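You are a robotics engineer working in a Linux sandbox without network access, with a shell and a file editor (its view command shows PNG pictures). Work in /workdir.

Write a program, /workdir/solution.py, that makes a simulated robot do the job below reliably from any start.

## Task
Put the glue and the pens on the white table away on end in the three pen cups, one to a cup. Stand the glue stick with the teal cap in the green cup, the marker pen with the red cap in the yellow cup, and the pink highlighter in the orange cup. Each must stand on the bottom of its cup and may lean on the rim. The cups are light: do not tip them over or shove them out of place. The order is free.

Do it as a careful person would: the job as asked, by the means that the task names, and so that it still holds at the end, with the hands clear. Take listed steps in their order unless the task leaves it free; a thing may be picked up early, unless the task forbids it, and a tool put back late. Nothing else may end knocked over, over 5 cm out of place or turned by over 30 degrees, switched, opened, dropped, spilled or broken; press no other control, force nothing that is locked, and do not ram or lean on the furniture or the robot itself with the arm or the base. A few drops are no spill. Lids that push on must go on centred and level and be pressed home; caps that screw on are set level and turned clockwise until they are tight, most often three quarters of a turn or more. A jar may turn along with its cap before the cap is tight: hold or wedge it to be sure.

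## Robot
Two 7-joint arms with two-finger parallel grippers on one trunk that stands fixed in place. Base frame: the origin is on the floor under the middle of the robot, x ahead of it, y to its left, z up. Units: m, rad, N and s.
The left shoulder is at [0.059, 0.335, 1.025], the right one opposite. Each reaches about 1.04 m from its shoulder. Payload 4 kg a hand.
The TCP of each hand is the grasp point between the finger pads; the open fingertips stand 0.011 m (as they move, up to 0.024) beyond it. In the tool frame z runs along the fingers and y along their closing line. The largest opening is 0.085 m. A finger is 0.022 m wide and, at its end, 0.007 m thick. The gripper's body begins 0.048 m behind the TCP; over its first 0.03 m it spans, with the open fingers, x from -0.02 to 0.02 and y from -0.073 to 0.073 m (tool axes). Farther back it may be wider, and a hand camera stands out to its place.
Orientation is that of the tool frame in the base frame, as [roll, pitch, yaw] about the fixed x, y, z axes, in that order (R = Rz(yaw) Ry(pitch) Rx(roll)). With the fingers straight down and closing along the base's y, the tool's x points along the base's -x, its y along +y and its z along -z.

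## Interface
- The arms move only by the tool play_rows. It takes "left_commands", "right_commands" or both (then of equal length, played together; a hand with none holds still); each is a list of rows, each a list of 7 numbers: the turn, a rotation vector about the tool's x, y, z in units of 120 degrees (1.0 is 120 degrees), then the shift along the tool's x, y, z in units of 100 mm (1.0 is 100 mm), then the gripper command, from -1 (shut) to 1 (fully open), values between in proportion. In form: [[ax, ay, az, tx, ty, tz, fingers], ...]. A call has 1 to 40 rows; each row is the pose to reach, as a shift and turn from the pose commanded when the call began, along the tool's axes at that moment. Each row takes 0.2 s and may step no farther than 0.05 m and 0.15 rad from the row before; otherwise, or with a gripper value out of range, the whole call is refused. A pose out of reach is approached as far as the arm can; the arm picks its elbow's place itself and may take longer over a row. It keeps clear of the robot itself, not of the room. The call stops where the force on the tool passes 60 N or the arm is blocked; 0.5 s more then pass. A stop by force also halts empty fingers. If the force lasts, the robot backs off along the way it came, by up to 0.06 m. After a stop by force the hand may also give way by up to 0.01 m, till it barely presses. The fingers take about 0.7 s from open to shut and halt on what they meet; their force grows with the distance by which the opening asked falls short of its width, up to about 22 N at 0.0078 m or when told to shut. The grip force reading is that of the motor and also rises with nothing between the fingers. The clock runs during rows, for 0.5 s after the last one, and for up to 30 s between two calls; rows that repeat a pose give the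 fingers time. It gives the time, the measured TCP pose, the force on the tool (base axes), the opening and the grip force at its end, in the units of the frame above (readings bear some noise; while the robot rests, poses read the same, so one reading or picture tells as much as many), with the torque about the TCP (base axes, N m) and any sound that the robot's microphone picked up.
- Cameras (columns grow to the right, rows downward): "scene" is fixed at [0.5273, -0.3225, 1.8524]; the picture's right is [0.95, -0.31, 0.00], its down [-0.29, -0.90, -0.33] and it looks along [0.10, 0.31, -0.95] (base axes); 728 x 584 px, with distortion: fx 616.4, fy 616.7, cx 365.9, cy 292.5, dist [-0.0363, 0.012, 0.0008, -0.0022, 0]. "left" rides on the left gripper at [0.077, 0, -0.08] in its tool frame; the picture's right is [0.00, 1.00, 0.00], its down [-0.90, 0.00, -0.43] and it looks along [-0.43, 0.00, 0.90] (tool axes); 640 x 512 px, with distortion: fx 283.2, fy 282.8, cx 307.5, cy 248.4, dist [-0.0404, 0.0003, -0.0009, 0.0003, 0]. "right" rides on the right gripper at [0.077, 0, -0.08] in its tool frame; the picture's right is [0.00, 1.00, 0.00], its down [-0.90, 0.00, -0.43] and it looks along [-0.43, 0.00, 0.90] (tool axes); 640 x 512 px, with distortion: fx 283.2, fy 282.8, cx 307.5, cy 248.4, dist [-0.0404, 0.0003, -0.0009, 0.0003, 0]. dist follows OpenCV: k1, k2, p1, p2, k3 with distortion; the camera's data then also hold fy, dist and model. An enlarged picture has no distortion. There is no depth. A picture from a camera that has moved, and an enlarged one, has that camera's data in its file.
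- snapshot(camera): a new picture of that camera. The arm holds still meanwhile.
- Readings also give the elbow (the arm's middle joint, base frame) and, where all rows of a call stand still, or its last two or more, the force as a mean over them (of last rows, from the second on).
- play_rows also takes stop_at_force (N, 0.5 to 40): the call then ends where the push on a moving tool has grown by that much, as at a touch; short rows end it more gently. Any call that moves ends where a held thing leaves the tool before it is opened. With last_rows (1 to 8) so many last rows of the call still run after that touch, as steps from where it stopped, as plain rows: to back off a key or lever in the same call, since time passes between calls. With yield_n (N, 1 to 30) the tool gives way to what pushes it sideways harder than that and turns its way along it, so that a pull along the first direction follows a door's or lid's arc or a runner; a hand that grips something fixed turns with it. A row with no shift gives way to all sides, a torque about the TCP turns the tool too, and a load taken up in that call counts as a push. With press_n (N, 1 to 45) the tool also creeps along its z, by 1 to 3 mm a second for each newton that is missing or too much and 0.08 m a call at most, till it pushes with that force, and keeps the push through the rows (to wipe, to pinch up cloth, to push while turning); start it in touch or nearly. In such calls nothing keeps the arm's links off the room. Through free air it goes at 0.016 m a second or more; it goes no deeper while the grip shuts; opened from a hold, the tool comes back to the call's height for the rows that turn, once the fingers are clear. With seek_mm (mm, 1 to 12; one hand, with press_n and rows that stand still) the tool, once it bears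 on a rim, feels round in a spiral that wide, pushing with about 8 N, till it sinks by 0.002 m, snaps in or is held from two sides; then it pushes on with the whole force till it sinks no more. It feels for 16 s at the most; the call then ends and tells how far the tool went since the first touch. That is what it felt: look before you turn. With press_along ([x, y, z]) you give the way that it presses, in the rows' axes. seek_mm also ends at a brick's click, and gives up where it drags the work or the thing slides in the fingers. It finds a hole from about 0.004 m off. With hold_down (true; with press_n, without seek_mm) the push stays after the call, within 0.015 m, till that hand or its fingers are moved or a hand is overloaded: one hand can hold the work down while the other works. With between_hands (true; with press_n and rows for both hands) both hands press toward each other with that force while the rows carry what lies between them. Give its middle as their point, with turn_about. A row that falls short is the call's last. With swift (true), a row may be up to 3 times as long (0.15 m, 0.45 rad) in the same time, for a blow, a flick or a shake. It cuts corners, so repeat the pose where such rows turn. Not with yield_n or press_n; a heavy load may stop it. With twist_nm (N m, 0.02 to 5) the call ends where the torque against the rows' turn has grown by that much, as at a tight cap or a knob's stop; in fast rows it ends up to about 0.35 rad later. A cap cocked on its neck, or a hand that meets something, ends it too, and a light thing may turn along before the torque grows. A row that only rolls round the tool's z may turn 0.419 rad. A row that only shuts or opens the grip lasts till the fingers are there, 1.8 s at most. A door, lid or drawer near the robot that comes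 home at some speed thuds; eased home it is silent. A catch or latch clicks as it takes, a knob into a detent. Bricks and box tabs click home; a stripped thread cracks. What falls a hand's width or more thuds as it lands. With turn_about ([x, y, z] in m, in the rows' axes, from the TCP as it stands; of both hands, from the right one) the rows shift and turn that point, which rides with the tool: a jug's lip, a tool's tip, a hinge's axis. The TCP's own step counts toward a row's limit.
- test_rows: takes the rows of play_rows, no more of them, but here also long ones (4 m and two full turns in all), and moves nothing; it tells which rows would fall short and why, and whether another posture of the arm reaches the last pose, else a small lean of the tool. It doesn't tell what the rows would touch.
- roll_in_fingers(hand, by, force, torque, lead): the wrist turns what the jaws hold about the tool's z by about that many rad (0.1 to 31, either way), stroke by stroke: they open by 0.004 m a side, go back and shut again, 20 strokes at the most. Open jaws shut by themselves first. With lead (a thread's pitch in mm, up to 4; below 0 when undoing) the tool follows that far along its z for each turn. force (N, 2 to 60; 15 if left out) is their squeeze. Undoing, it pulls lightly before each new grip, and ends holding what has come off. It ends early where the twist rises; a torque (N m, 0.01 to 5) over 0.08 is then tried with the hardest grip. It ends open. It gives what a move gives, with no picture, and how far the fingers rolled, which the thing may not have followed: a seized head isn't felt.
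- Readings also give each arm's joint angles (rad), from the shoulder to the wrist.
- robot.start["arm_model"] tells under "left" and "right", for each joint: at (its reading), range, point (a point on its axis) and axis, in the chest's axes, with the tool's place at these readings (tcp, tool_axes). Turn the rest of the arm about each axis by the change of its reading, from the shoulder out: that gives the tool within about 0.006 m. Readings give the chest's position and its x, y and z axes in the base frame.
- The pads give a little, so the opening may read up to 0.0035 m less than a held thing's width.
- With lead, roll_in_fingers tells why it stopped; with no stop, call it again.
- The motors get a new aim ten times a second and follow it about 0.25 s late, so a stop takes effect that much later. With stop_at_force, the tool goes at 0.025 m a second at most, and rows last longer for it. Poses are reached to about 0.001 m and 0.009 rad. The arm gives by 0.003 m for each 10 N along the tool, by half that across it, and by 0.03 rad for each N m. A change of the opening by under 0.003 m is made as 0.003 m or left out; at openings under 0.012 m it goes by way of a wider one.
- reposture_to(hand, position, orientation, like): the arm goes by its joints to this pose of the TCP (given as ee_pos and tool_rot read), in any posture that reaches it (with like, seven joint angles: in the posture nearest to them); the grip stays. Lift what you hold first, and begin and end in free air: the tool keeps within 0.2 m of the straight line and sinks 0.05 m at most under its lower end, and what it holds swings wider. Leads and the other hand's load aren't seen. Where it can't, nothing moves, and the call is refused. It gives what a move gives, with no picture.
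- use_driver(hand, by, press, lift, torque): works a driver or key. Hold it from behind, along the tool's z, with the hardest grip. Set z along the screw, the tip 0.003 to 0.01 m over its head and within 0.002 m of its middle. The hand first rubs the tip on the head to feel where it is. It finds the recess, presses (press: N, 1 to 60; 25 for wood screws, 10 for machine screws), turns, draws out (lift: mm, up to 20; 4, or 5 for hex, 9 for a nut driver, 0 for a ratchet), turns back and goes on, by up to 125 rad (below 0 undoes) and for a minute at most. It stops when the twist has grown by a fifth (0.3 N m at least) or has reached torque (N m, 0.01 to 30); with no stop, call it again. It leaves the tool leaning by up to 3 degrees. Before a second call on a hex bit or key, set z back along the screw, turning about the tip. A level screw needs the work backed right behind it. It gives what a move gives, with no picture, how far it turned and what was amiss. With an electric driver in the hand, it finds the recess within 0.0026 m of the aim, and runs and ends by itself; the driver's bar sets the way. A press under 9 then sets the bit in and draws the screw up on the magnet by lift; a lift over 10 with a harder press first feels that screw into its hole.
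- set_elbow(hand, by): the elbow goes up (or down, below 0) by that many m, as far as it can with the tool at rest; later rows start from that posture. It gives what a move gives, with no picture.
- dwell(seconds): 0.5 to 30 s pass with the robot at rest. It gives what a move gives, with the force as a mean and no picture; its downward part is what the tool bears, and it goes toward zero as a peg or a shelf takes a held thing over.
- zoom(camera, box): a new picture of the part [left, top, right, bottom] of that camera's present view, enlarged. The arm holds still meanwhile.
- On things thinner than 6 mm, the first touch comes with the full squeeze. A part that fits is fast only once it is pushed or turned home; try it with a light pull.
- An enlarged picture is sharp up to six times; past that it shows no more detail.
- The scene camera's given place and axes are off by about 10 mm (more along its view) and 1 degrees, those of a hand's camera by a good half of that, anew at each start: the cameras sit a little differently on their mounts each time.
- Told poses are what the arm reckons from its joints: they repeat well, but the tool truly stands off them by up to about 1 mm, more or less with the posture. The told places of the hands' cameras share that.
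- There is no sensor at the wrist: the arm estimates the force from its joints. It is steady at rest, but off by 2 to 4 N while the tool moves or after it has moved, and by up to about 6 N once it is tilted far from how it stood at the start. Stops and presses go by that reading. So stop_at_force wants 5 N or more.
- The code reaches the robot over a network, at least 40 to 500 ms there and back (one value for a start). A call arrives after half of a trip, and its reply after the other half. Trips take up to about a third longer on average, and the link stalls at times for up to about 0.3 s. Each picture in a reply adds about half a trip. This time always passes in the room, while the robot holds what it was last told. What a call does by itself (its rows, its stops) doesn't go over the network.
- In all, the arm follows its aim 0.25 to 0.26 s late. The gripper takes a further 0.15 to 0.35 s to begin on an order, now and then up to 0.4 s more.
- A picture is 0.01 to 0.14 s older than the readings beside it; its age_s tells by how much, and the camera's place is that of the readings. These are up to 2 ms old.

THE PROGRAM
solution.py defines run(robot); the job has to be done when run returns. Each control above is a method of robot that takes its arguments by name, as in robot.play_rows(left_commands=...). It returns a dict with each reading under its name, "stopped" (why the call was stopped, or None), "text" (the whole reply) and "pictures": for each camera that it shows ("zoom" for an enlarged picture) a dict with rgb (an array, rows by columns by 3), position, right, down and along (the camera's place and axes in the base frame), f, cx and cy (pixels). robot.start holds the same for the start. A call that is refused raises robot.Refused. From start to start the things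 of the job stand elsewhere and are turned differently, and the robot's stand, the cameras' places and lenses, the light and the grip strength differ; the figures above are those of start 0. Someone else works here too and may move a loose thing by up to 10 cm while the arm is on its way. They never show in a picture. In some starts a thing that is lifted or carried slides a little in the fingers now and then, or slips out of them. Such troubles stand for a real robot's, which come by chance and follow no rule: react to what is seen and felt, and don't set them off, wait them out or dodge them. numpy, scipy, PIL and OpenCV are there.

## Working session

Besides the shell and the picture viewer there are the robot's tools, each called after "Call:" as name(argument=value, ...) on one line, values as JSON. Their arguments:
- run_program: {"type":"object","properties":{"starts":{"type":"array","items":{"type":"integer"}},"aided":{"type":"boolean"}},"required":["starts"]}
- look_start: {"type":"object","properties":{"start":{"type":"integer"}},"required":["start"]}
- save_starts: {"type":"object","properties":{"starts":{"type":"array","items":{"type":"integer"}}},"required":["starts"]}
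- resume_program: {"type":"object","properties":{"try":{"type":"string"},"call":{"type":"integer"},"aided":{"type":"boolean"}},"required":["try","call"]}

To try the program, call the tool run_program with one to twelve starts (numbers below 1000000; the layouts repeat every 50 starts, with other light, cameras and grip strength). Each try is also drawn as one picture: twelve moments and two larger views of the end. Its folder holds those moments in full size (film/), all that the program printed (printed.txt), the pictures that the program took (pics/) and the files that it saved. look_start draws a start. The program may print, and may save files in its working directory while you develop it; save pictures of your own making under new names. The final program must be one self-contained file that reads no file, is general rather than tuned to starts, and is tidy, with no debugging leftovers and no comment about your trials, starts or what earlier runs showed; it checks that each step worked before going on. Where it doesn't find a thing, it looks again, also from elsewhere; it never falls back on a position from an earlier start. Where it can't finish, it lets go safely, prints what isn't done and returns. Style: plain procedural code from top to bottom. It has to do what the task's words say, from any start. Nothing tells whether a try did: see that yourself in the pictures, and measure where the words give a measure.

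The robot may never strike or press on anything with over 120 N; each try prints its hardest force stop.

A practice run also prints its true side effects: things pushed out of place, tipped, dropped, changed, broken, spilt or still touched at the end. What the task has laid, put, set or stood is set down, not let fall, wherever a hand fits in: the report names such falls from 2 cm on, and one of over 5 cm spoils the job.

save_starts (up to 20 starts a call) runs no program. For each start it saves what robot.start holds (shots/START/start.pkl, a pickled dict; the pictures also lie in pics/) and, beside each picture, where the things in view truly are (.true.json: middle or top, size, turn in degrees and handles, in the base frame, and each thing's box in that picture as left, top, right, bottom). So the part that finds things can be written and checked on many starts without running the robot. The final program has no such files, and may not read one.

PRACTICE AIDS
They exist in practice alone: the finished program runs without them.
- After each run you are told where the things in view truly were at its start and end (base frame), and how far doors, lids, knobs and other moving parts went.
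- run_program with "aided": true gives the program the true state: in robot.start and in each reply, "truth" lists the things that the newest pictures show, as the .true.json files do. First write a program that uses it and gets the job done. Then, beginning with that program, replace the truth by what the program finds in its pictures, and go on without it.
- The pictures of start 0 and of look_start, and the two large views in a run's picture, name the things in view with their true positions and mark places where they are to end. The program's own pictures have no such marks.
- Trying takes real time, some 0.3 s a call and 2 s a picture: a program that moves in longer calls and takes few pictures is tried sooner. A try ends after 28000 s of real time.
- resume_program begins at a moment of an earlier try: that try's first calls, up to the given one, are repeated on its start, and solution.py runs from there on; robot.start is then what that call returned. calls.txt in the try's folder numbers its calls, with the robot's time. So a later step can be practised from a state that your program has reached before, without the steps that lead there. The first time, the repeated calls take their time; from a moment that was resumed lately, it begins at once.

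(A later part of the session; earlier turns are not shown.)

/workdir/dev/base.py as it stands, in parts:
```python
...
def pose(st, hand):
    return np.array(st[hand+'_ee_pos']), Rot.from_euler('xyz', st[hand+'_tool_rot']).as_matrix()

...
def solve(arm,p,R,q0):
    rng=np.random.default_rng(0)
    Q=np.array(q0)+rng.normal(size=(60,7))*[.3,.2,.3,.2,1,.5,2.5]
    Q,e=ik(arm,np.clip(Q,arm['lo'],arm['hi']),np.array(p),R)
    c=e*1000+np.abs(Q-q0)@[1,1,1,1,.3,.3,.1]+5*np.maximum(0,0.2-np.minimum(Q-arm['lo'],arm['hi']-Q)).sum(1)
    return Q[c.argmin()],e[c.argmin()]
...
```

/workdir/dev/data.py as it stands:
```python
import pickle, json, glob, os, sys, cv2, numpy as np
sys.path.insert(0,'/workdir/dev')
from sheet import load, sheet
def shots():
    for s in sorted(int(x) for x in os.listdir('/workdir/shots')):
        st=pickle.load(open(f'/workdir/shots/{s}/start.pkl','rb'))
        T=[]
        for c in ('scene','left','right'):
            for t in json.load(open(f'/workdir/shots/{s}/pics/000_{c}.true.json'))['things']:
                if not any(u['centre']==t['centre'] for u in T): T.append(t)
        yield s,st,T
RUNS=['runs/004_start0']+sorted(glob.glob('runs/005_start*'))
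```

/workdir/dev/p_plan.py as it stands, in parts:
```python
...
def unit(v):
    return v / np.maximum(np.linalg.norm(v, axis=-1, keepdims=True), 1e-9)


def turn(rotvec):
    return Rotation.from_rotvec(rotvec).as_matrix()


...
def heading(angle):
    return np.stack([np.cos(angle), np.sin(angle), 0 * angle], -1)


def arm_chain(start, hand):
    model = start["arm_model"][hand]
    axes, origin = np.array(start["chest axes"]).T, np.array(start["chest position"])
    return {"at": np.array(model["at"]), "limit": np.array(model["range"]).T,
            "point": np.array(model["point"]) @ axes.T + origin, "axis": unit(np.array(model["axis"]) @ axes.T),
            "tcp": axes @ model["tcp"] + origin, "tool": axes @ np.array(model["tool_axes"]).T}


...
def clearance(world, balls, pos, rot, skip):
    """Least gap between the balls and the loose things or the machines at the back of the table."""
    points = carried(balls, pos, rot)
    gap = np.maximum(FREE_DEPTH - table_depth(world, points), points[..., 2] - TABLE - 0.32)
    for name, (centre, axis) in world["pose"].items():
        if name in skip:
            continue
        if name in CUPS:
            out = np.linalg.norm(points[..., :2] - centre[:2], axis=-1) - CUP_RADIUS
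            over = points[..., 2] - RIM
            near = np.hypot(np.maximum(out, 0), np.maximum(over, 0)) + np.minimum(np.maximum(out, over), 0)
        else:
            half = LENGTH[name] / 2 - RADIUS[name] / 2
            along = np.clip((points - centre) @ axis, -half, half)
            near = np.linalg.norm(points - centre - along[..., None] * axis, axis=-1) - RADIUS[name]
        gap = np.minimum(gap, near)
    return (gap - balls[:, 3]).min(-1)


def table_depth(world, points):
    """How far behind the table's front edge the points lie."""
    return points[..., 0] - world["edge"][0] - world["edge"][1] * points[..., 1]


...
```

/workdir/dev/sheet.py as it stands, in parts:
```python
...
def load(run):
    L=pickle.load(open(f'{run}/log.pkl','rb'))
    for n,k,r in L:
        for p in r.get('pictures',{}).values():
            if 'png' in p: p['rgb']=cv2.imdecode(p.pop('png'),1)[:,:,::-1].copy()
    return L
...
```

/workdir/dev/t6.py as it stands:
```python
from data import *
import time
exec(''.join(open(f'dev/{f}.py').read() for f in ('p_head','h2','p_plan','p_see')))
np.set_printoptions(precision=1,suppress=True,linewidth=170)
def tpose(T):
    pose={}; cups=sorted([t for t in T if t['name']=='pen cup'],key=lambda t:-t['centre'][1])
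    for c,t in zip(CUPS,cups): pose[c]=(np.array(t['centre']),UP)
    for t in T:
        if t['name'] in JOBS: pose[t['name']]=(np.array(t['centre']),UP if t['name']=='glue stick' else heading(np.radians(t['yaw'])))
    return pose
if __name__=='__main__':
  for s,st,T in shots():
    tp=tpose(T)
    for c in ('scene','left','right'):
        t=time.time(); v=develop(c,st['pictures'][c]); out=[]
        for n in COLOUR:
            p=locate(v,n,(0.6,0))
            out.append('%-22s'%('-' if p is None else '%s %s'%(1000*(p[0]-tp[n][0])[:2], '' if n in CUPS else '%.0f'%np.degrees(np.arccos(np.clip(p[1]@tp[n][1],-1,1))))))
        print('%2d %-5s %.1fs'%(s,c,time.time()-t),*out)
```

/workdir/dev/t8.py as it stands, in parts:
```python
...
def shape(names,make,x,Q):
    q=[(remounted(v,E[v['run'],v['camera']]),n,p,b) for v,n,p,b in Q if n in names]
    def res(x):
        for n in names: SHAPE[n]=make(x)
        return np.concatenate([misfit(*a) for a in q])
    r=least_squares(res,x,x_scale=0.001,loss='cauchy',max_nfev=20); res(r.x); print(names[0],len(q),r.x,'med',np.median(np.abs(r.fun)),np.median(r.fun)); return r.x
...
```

```bash
cd /workdir && cat > dev/p_head.py <<'EOF'
"""Stands the glue stick, the marker pen and the highlighter in their pen cups."""
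import cv2
import numpy as np
from scipy.optimize import least_squares
from scipy.spatial.transform import Rotation
from scipy.stats import theilslopes

HANDS = ("left", "right")
CAMERAS = ("scene",) + HANDS
JOBS = {"glue stick": "green cup", "marker pen": "yellow cup", "highlighter": "orange cup"}
CUPS = tuple(JOBS.values())
UP = np.array([0.0, 0.0, 1.0])

# The table: its height, the free strip in front of the printers, and the corner that the computer takes up.
TABLE = 0.77
FREE_DEPTH = 0.26
COMPUTER_DEPTH, COMPUTER_SIDE = 0.135, -0.665
FREE_HEIGHT = 1.12

# The things. A shape lists the coloured parts, each as rings: (place along the axis, radius, share that can show).
CUP_HEIGHT, CUP_RADIUS, CUP_FLOOR = 0.09, 0.033, 0.004
RIM = TABLE + CUP_HEIGHT
LENGTH = {"glue stick": 0.097, "marker pen": 0.135, "highlighter": 0.122, **dict.fromkeys(CUPS, CUP_HEIGHT)}
RADIUS = {"glue stick": 0.0124, "marker pen": 0.0085, "highlighter": 0.008}
GRIP_DEPTH = {"glue stick": 0.017, "marker pen": 0.040, "highlighter": 0.035}
SHAPE = {"glue stick": [[(0.0125, 0.0122, 0.5), (0.047, 0.0122, 1), (0.0488, 0.009, 1)],
                        [(-0.032, 0.012, 0.15), (-0.029, 0.012, 0.15)]],
         "marker pen": [[(0.0208, 0.009, 0.5), (0.063, 0.009, 1), (0.0672, 0.007, 1)],
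                        [(-0.0673, 0.0082, 1), (-0.06, 0.0082, 0.5)]],
         "highlighter": [[(-0.0525, 0.0082, 0.5), (0.0155, 0.0082, 0.5)],
                         [(0.019, 0.0087, 0.5), (0.058, 0.0087, 1), (0.0613, 0.006, 1)]],
         **dict.fromkeys(CUPS, [[(-CUP_HEIGHT / 2, CUP_RADIUS, 1), (CUP_HEIGHT / 2, CUP_RADIUS, 1)]])}
# Hue from and to (degrees), saturation from and to.
COLOUR = {"green cup": (110, 150, 0.28, 1), "yellow cup": (35, 52, 0.45, 1), "orange cup": (12, 29, 0.45, 1),
          "glue stick": (168, 194, 0.22, 1), "marker pen": (-7, 10, 0.36, 1), "highlighter": (-35, -5, 0.17, 0.5)}
BORDER_INSET = 0.6

# The hands. A lookout of the left hand is (lean, heading, x, y, z); the right hand's is its mirror image.
FULL_OPENING = 0.085
PADS = np.array([0.0, 0.0, 0.015])
WRIST_BACK, WRIST_REACH = 0.31, 0.728
REST = (0.7, -0.5, 0.50, 0.36, 1.12)
LOOKOUTS = ((0.55, -1.2, 0.66, 0.36, 1.06), (0.75, 0.9, 0.63, 0.05, 1.04))
SPARE_LOOKOUTS = ((0.6, 0.0, 0.66, 0.40, 1.06), (0.6, 0.0, 0.66, 0.12, 1.06))
EOF
cat > dev/p_see.py <<'EOF'


# ---------------------------------------------------------------- seeing

def develop(camera, picture):
    """A view: the picture without distortion, white-balanced and split into blobs of each thing's colour."""
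    lens = np.array([[picture["f"], 0, picture["cx"]], [0, picture["fy"], picture["cy"]], [0, 0, 1]])
    rgb = cv2.GaussianBlur(cv2.undistort(picture["rgb"], lens, np.array(picture["dist"])).astype(np.float32), (3, 3), 0)
    pale = rgb[rgb.min(2) >= 0.68 * rgb.max(2)]
    white = np.median(pale[pale.min(1) >= 0.8 * np.percentile(pale.min(1), 97)], 0)
    hue, saturation, value = cv2.split(cv2.cvtColor(rgb / white, cv2.COLOR_RGB2HSV))
    view = {"camera": camera, "lens": lens, "size": np.array(hue.shape[::-1]), "position": np.array(picture["position"]),
            "axes": np.column_stack([picture[k] for k in ("right", "down", "along")]),
            "white": (value > 0.6) & (saturation < 0.12), "blobs": {}, "away": {}}
    for name, (first, last, least, most) in COLOUR.items():
        mask = ((hue - first) % 360 < last - first) & (saturation > least) & (saturation <= most) & (value > 0.08)
        contours = cv2.findContours(mask.astype(np.uint8), cv2.RETR_EXTERNAL, cv2.CHAIN_APPROX_NONE)[0]
        contours = sorted((c for c in contours if cv2.contourArea(c) >= 4), key=cv2.contourArea, reverse=True)
        view["blobs"][name] = [outer_border(c) for c in contours[:20]]
        view["away"][name] = cv2.distanceTransform((~mask).astype(np.uint8), cv2.DIST_L2, 3)
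    return view


def outer_border(contour):
    hull = cv2.convexHull(contour)
    return np.array([p for p in contour[:, 0].tolist() if cv2.pointPolygonTest(hull, p, True) < 1], float)


def remounted(view, error):
    """The view with its camera shifted and turned by the error of its mount."""
    return {**view, "position": view["position"] + view["axes"] @ error[:3], "axes": view["axes"] @ turn(error[3:])}


def project(view, points):
    seen = (points - view["position"]) @ view["axes"] @ view["lens"].T
    return seen[..., :2] / np.maximum(seen[..., 2:], 0.01)


def in_frame(view, pixels):
    return ((pixels > 1) & (pixels < view["size"] - 2)).all(-1)


def point_at(view, pixel, height):
    ray = view["axes"] @ np.linalg.solve(view["lens"], np.append(pixel, 1))
    return view["position"] + ray * (height - view["position"][2]) / min(ray[2], -1e-3)


def grain(view, point):
    """The length on the table that one pixel covers at that point."""
    sight = view["position"] - point
    return sight @ sight / max(sight[2], 0.01) / view["lens"][0, 0]


def outlines(view, name, pose):
    """The convex outline that each coloured part of the thing would have in the view."""
    centre, axis = pose
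    across = unit(np.cross(axis, view["position"] - centre))
    facing, result = np.cross(across, axis), []
    for rings in SHAPE[name]:
        place, radius, share = np.array(rings).T[..., None, None]
        angle = share * np.linspace(-np.pi, np.pi, 25)[:, None]
        flat = project(view, centre + place * axis + radius * (np.cos(angle) * facing + np.sin(angle) * across)).reshape(-1, 2)
        result.append(flat[cv2.convexHull(flat.astype(np.float32), returnPoints=False)[:, 0]])
    return result


def misfit(view, name, pose, border):
    """How many pixels each border point lies outside the thing's outlines (below zero: inside)."""
    gaps = []
    for corners in outlines(view, name, pose):
        sides = np.roll(corners, -1, 0) - corners
        long = np.linalg.norm(sides, axis=1) > 1e-3
        normals = unit(sides[long, ::-1] * [1, -1])
        gaps.append((border @ normals.T - (corners[long] * normals).sum(1)).max(1, initial=-999))
    return np.min(gaps, 0) + BORDER_INSET


def tempered(gaps, scale):
    """Misfits for least squares, with little weight on those far beyond the scale."""
    return scale * np.sign(gaps) * np.sqrt(np.log1p((gaps / scale) ** 2) * 40 / len(gaps))


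def match(view, name, pose):
    """Compares the thing at that pose with the blobs that lie on it.

    Gives their border, the shares of it that are on the thing's outline and beyond it, and the share of the outline that shows.
    """
    blobs, nothing = view["blobs"][name], {"border": [], "on": 0, "beyond": 1, "shown": 0}
    if not blobs or (pose[0] - view["position"]) @ view["axes"][:, 2] < 0.03:
        return nothing
    slack = 1.5 + 0.0015 * view["lens"][0, 0] / np.linalg.norm(pose[0] - view["position"])
    border, owner = np.vstack(blobs), np.repeat(np.arange(len(blobs)), [len(b) for b in blobs])
    gaps = misfit(view, name, pose, border)
    keep = np.isin(owner, owner[gaps < slack]) & in_frame(view, border)
    if keep.sum() < 15:
        return nothing
    samples = []
    for corners in outlines(view, name, pose):
        closed = np.vstack([corners, corners[:1]])
        length = np.append(0, np.cumsum(np.linalg.norm(np.diff(closed, axis=0), axis=1)))
        samples.append(np.column_stack([np.interp(np.arange(length[-1] + 1), length, column) for column in closed.T]))
    samples = np.vstack(samples)
    column, row = np.round(samples[in_frame(view, samples)]).astype(int).T
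    return {"border": border[keep][::1 + keep.sum() // 120], "on": np.mean(np.abs(gaps[keep]) < slack),
            "beyond": np.mean(gaps[keep] > slack), "shown": np.sum(view["away"][name][row, column] < slack) / len(samples)}


def fit(view, name, pose_of, guess, spread):
    """Moves the thing onto its blobs. pose_of makes a pose of the figures, which are expected within spread of the guess."""
    figures, spread = np.array(guess, float), np.array(spread)
    for scale in (4, 1):
        border = match(view, name, pose_of(figures))["border"]
        if len(border):
            figures = least_squares(lambda f: np.append(tempered(misfit(view, name, pose_of(f), border), scale), (f - guess) / spread),
                                    figures, x_scale=spread, ftol=1e-4, max_nfev=20).x
    return figures, match(view, name, pose_of(figures))


def resting(name, lying, figures):
    """The pose of a thing on the table, from its x, y and heading."""
    if lying:
        return np.append(figures[:2], TABLE + RADIUS[name]), heading(figures[2])
    return np.append(figures[:2], TABLE + LENGTH[name] / 2), UP


def resting_figures(pose):
    return np.append(pose[0][:2], np.arctan2(pose[1][1], pose[1][0]))


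def locate(view, name, edge, known=None):
    """The thing's pose on the table, or None. A part of it must show at the known pose, or most of it elsewhere."""
    best, found = 0.62, None
    if known is not None:
        lying = known[1][2] < 0.5
        figures, result = fit(view, name, lambda f: resting(name, lying, f), resting_figures(known), (0.004, 0.004, 0.08))
        if (np.linalg.norm(figures[:2] - known[0][:2]) < 0.012 and result["beyond"] < 0.15 and result["on"] > 0.5
                and result["shown"] > (0.2 if name in CUPS else 0.45)):
            best, found = max(best, result["on"] * result["shown"] + 0.04), resting(name, lying, figures)
    place = np.mean(SHAPE[name][0], 0)[0]
    for blob in view["blobs"][name][:4]:
        for lying in (False, True) if name == "glue stick" else (name in JOBS,):
            spot = point_at(view, blob.mean(0), TABLE + (RADIUS[name] if lying else LENGTH[name] / 2 + place))
            if not (-0.02 < table_depth(edge, spot) < 0.33 and abs(spot[1]) < 0.7 and grain(view, spot) < 0.0045):
                continue
            guesses = [np.append((spot - lying * place * heading(a))[:2], a) for a in np.radians(np.arange(0, 360 if lying else 1, 15))]
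            guesses.sort(key=lambda g: -match(view, name, resting(name, lying, g))["shown"])
            for guess in guesses[:3]:
                figures, result = fit(view, name, lambda f: resting(name, lying, f), guess, (0.05, 0.05, 1))
                if result["on"] * result["shown"] > best:
                    best, found = result["on"] * result["shown"], resting(name, lying, figures)
    return found


def front_edge(views):
    """The table's front edge, where the floor gives way to white, as x at y = 0 and its slope."""
    xs, ys, found = np.arange(0.4, 0.9, 0.002), np.arange(-0.5, 0.5, 0.02), []
    for view in views:
        pixels = project(view, np.stack(np.broadcast_arrays(xs, ys[:, None], TABLE), -1))
        inside = in_frame(view, pixels)
        column, row = np.round(np.where(inside[..., None], pixels, 0)).astype(int).transpose(2, 0, 1)
        step = cv2.filter2D(np.where(inside, 2.0 * view["white"][row, column] - 1, 0), -1, np.repeat([[-1.0, 1.0]], 20, 1))
        found += [(xs[s.argmax()], y) for y, s in zip(ys, step) if s.max() > 36]
    return tuple(theilslopes(*np.array(found).T, method="joint"))[1::-1] if len(found) > 20 else None


def mount_errors(views, edge):
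    """How each camera sits on its mount, from making all the views agree on where the things are."""
    sightings, first = [], {}
    for name in COLOUR:
        seen = [(view, pose) for view in views for pose in [locate(view, name, edge)] if pose is not None]
        if len(seen) > 1:
            middle = np.median([pose[0] for _, pose in seen], 0)
            seen = [(view, pose) for view, pose in seen if np.linalg.norm(pose[0] - middle) < 0.05]
        if len(seen) > 1:
            first[name] = min(seen, key=lambda s: grain(s[0], middle))[1]
            sightings += [(view, name, match(view, name, pose)["border"]) for view, pose in seen]
    spread = np.repeat([0.012, 0.016] + [0.005, 0.008] * 2, 3)

    def disagreement(figures, scale):
        errors = dict(zip(CAMERAS, figures[:18].reshape(3, 6)))
        poses = {name: resting(name, first[name][1][2] < 0.5, f) for name, f in zip(first, figures[18:].reshape(-1, 3))}
        return np.concatenate([2 * figures[:18] / spread] + [
            tempered(misfit(remounted(view, errors[view["camera"]]), name, poses[name], border), scale)
            for view, name, border in sightings])

    figures = np.append(np.zeros(18), [resting_figures(pose) for pose in first.values()])
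    for scale in (10, 1.5):
        figures = least_squares(disagreement, figures, args=(scale,), x_scale=0.01, ftol=1e-4, max_nfev=15).x
    return dict(zip(CAMERAS, figures[:18].reshape(3, 6)))


def shifted(hold, figures):
    """The hold after the thing has slid along itself, across itself and sideways, and swung between the pads."""
    foot, down = hold
    swing = turn(np.array([0, figures[3], 0]))
    return PADS + swing @ (foot - PADS + figures[0] * down + figures[1] * np.cross([0, 1, 0], down)) + [0, figures[2], 0], swing @ down


def seen_hold(view, name, hold, end, pos, rot):
    """How the thing sits in the fingers, as the hand's own camera shows it, or None."""
    def pose_of(figures):
        foot, down = shifted(hold, figures)
        return pos + rot @ (foot - down * LENGTH[name] / 2), end * rot @ down

    figures, result = fit(view, name, pose_of, np.zeros(4), (0.004, 0.001, 0.002, 0.15))
    return shifted(hold, figures * [1, 1, 0, 1]) if result["on"] * result["shown"] > 0.4 else None


def shows_in_cup(view, name, cup):
    """Tells whether the thing's colour shows in the mouth of the cup."""
    top = np.append(cup[0][:2], TABLE + LENGTH[name] - 0.01)
    return any(np.linalg.norm(point_at(view, blob.mean(0), top[2]) - top) < 0.045 for blob in view["blobs"][name])
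EOF
python - <<'EOF'
s=open('/workdir/dev/p_plan.py').read()
s=s.replace('''def table_depth(world, points):
    """How far behind the table's front edge the points lie."""
    return points[..., 0] - world["edge"][0] - world["edge"][1] * points[..., 1]''','''def table_depth(edge, points):
    """How far behind the table's front edge the points lie."""
    return points[..., 0] - edge[0] - edge[1] * points[..., 1]''').replace('table_depth(world, ','table_depth(world["edge"], ')
open('/workdir/dev/p_plan.py','w').write(s)
EOF
sed -i "s/('p_head','h2','p_plan','p_see')/('p_head','p_plan','p_see')/" dev/t6.py
cat > dev/t14.py <<'EOF'
from t6 import *
np.set_printoptions(precision=4,suppress=True,linewidth=170)
E=pickle.load(open('dev/E.pkl','rb')); Q=[]
for ri,run in enumerate(RUNS):
    L=load(run); rd=L[0][2]
    for i,(n,k,r) in enumerate(L):
        if 'left_ee_pos' in r: rd=r
        for c,p in r.get('pictures',{}).items():
            if c=='scene' or i==0: continue
            pos=np.array(rd[c+'_ee_pos']); v=None
            for t in r['truth']:
                if t['name'] in JOBS and np.linalg.norm(t['centre']-pos)<.22:
                    nm=t['name']; up=nm=='glue stick'
                    if abs(t['centre'][2]-(.8185 if up else .7785))>.0021: continue
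                    v=v or remounted(develop(c,p),E[ri,c]); pose=resting(nm,not up,np.array([*t['centre'][:2],np.radians(t['yaw'])]))
                    f,m=fit(v,nm,lambda f:resting(nm,not up,f),resting_figures(pose),(.0003,.0003,.01))
                    if m['on']*m['shown']>.45: Q.append((v,nm,resting(nm,not up,f),m['border']))
X={'glue stick':[.0125,.0122,.047,.0488,.009,-.032,-.029,.0122],'marker pen':[.0208,.009,.063,.0672,.007,-.0673,-.06,.0082],'highlighter':[-.0525,.0082,.0155,.019,.0087,.058,.0613,.006]}
M={'glue stick':lambda x:[[(x[0],x[7],.5),(x[2],x[1],1),(x[3],x[4],1)],[(x[5],.012,.15),(x[6],.012,.15)]],
 'marker pen':lambda x:[[(x[0],x[1],.5),(x[2],x[1],1),(x[3],x[4],1)],[(x[5],x[7],1),(x[6],x[7],.5)]],
 'highlighter':lambda x:[[(x[0],x[1],.5),(x[2],x[1],.5)],[(x[3],x[4],.5),(x[5],x[4],1),(x[6],x[7],1)]]}
for n in X:
    q=[a for a in Q if a[1]==n]
    def res(x):
        SHAPE[n]=M[n](x); return np.concatenate([tempered(misfit(*a),1) for a in q]+[(x-X[n])/.002])
    r=least_squares(res,X[n],x_scale=.001); print(n,len(q),r.x,r.cost,(res(np.array(X[n]))**2).sum()/2)
EOF
python dev/t14.py
```

```text
glue stick 27 [ 0.0095  0.0124  0.0456  0.0498  0.0103 -0.0313 -0.0288  0.0109] 249.56170677246345 385.05351387924725
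marker pen 32 [ 0.0208  0.0093  0.0631  0.0671  0.0075 -0.0676 -0.06    0.0082] 319.6869639483259 362.45829338545536
highlighter 42 [-0.0527  0.0083  0.0151  0.019   0.0088  0.0575  0.0613  0.0064] 289.325439958469 299.8542715831047
```

```bash
cd /workdir && python - <<'EOF'
s=open('dev/p_head.py').read()
s=s.replace("[(0.0125, 0.0122, 0.5), (0.047, 0.0122, 1), (0.0488, 0.009, 1)]","[(0.011, 0.0116, 0.5), (0.046, 0.0124, 1), (0.0493, 0.0103, 1)]").replace("[(-0.032, 0.012, 0.15), (-0.029, 0.012, 0.15)]","[(-0.0313, 0.012, 0.15), (-0.0288, 0.012, 0.15)]")
s=s.replace("(0.0208, 0.009, 0.5), (0.063, 0.009, 1), (0.0672, 0.007, 1)","(0.0208, 0.0092, 0.5), (0.063, 0.0092, 1), (0.0672, 0.0075, 1)").replace("-0.0673","-0.0675")
s=s.replace("[(-0.0525, 0.0082, 0.5), (0.0155, 0.0082, 0.5)]","[(-0.0527, 0.0083, 0.5), (0.015, 0.0083, 0.5)]").replace("(0.019, 0.0087, 0.5), (0.058, 0.0087, 1), (0.0613, 0.006, 1)","(0.019, 0.0088, 0.5), (0.0575, 0.0088, 1), (0.061, 0.0064, 1)")
open('dev/p_head.py','w').write(s)
EOF
cat > dev/t13.py <<'EOF'
from t6 import *
np.set_printoptions(precision=1,suppress=True,linewidth=170)
A={}
for ri,run in enumerate(RUNS):
    L=load(run); rd=L[0][2]; hold=None
    first_scene=[i for i,(n,k,r) in enumerate(L) if 'scene' in r.get('pictures',{})][1]
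    t0=time.time(); sv=[develop(c,p) for i,(n,k,r) in enumerate(L[:first_scene+1]) for c,p in r.get('pictures',{}).items()]
    M=mount_errors(sv,front_edge(sv)); edge=front_edge([remounted(v,M[v['camera']]) for v in sv]); print(run,'%.1fs'%(time.time()-t0),'edge %.4f %.4f'%edge)
    for i,(n,k,r) in enumerate(L):
        if 'left_ee_pos' in r: rd=r
        for c,p in r.get('pictures',{}).items():
            if c=='scene' or i<=first_scene: continue
            w=rd[c+'_gripper_width']; pos=np.array(rd[c+'_ee_pos']); rot=Rotation.from_euler('xyz',rd[c+'_tool_rot']).as_matrix()
            T=[t for t in r['truth'] if t['name'] in JOBS and np.linalg.norm(t['centre']-pos)<.2]
            v=remounted(develop(c,p),M[c])
            if not .01<w<.027 or rd[c+'_grip_force']<10:
                hold=None
                for t in T:
                    if abs(t['centre'][2]-(.8185 if t['name']=='glue stick' else .7785))<.0021:
                        q=locate(v,t['name'],edge)
                        if q is None: print('   miss',i,t['name'])
                        else: A.setdefault('rest '+t['name'],[]).append(np.linalg.norm(q[0]-t['centre'])*1000)
                continue
            T=[t for t in T if np.linalg.norm(t['centre']-pos)<.08]
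            if not T: continue
            t=T[0]; name=t['name']
            if hold is None:
                ax=UP if name=='glue stick' else heading(np.radians(t['yaw'])); end=np.sign((t['centre']-pos)@ax)
                d=rot.T@ax*end; d[1]=0; d=unit(d); ct=rot.T@(t['centre']-pos); ct[1]=0
                hold=(ct+d*LENGTH[name]/2,d)
            if pos[2]<.91: continue
            h=seen_hold(v,name,hold,end,pos,rot)
            if h is None: print('   NONE',i,name); continue
            df=h[0]-hold[0]; ce=(h[0]-h[1]*LENGTH[name]/2)-rot.T@(t['centre']-pos); ac=np.cross([0,1,0],hold[1])
            print('   ',i,name[:4],'piv %5.1f foot along %5.1f across %5.1f | centre err along %5.1f across %5.1f'%(np.degrees(np.cross(hold[1],h[1])[1]),1e3*df@hold[1],1e3*df@ac,1e3*ce@hold[1],1e3*ce@ac))
for k,v in A.items(): print(k,len(v),np.percentile(v,[50,90,100]))
EOF
python dev/t13.py
```

```text
runs/004_start0 6.0s edge 0.5780 0.0000
    25 glue piv  -1.0 foot along  -2.0 across   0.8 | centre err along  -1.8 across   1.4
    27 glue piv  -1.6 foot along  -1.9 across  -0.4 | centre err along  -2.5 across   1.2
    71 high piv   0.0 foot along  -0.9 across   0.1 | centre err along  -0.1 across   0.4
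    73 high piv  -0.4 foot along  -0.7 across  -0.4 | centre err along  -0.4 across   0.6
runs/005_start1 6.1s edge 0.6240 0.0000
    25 glue piv  -0.7 foot along  -3.2 across   2.3 | centre err along  -3.4 across   2.4
    27 glue piv  -0.6 foot along  -2.4 across   2.1 | centre err along  -3.9 across   2.5
    51 high piv  -2.9 foot along   0.5 across  -5.9 | centre err along   0.1 across  -0.8
    53 high piv  -4.8 foot along   1.5 across  -9.9 | centre err along   0.8 across  -0.3
runs/005_start11 5.7s edge 0.6700 0.0000
    24 glue piv  -2.6 foot along  -3.7 across  -1.7 | centre err along  -4.2 across  -0.4
    26 glue piv  -3.1 foot along  -6.0 across  -1.9 | centre err along  -6.7 across   1.3
    51 mark piv   0.1 foot along  -0.1 across   1.0 | centre err along   0.2 across   0.6
    53 mark piv  -0.8 foot along  -0.6 across  -0.5 | centre err along   1.0 across   1.0
    76 high piv   0.8 foot along  -0.7 across   1.7 | centre err along  -0.6 across   0.8
    78 high piv   0.7 foot along  -0.1 across   1.7 | centre err along   0.1 across   1.6
runs/005_start16 5.4s edge 0.6751 0.0043
    24 glue piv  -2.4 foot along  -4.1 across  -1.0 | centre err along  -4.6 across   0.6
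    26 glue piv  -1.3 foot along  -3.9 across   0.4 | centre err along  -3.6 across   1.0
    49 mark piv   1.5 foot along  -2.4 across   2.5 | centre err along  -2.1 across   0.0
    51 mark piv   1.0 foot along  -2.1 across   1.6 | centre err along  -1.9 across  -0.3
    74 high piv -21.9 foot along  -9.9 across -40.6 | centre err along  -1.7 across  -0.7
    76 high piv -21.8 foot along -10.0 across -39.7 | centre err along  -1.9 across   0.1
runs/005_start3 6.0s edge 0.6226 0.0024
    25 glue piv  -0.8 foot along  -1.4 across   1.0 | centre err along  -1.8 across   1.4
    27 glue piv  -1.0 foot along  -3.2 across   1.0 | centre err along  -2.9 across   1.4
    50 mark piv   0.7 foot along  -0.4 across   1.3 | centre err along  -0.3 across   0.1
    52 mark piv  -3.6 foot along   1.3 across  -7.2 | centre err along  -0.6 across  -1.6
    84 high piv   0.1 foot along  -0.3 across   0.1 | centre err along  -0.8 across  -0.3
    101 high piv   0.5 foot along   0.9 across   0.6 | centre err along   0.6 across  -0.1
    103 high piv  -2.2 foot along   0.7 across  -4.5 | centre err along  -0.6 across  -1.1
runs/005_start4 6.3s edge 0.6742 0.0100
    24 glue piv  -1.0 foot along  -3.0 across   0.3 | centre err along  -4.1 across   0.4
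    26 glue piv  -1.3 foot along  -2.6 across  -0.6 | centre err along  -3.1 across   0.3
    49 mark piv   0.4 foot along  -0.6 across   1.0 | centre err along  -1.1 across   0.1
    51 mark piv   1.1 foot along   0.3 across   1.7 | centre err along  -0.3 across   0.6
   miss 74 highlighter
    89 high piv   0.2 foot along  -0.6 across   0.9 | centre err along  -0.8 across  -0.8
    91 high piv   0.6 foot along   0.5 across   1.7 | centre err along   0.7 across   0.7
runs/005_start5 5.8s edge 0.5780 0.0000
    24 glue piv  -0.8 foot along   0.7 across  -0.8 | centre err along   0.6 across  -0.6
    26 glue piv  -0.9 foot along   0.7 across  -1.3 | centre err along   0.7 across  -0.4
    49 mark piv   0.3 foot along   1.0 across   0.5 | centre err along   0.9 across   0.3
    51 mark piv  -0.6 foot along   0.5 across  -1.1 | centre err along  -0.8 across  -0.9
    74 high piv  -1.1 foot along   0.8 across  -2.6 | centre err along   0.4 across  -0.5
    76 high piv  -0.7 foot along   3.1 across  -1.5 | centre err along   0.6 across   0.5
runs/005_start7 5.7s edge 0.6280 0.0000
    24 glue piv  -0.1 foot along  -3.7 across   1.3 | centre err along  -3.6 across   1.3
    26 glue piv  -0.0 foot along  -3.2 across   1.0 | centre err along  -3.2 across   1.3
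    59 mark piv  -1.7 foot along  -3.2 across  -3.5 | centre err along  -2.4 across  -2.0
    61 mark piv  -1.7 foot along  -2.0 across  -3.4 | centre err along  -2.2 across  -2.2
   miss 84 highlighter
   miss 99 highlighter
   miss 114 highlighter
    129 high piv  -1.5 foot along  -3.2 across  -3.7 | centre err along  -3.5 across  -1.6
    131 high piv  -1.1 foot along  -2.9 across  -2.6 | centre err along  -2.6 across  -1.4
runs/005_start8 4.8s edge 0.6256 0.0097
rest glue stick 18 [1.5 2.2 2.5]
rest marker pen 21 [1.8 3.2 4.2]
rest highlighter 28 [1.4 4.2 7.4]
```

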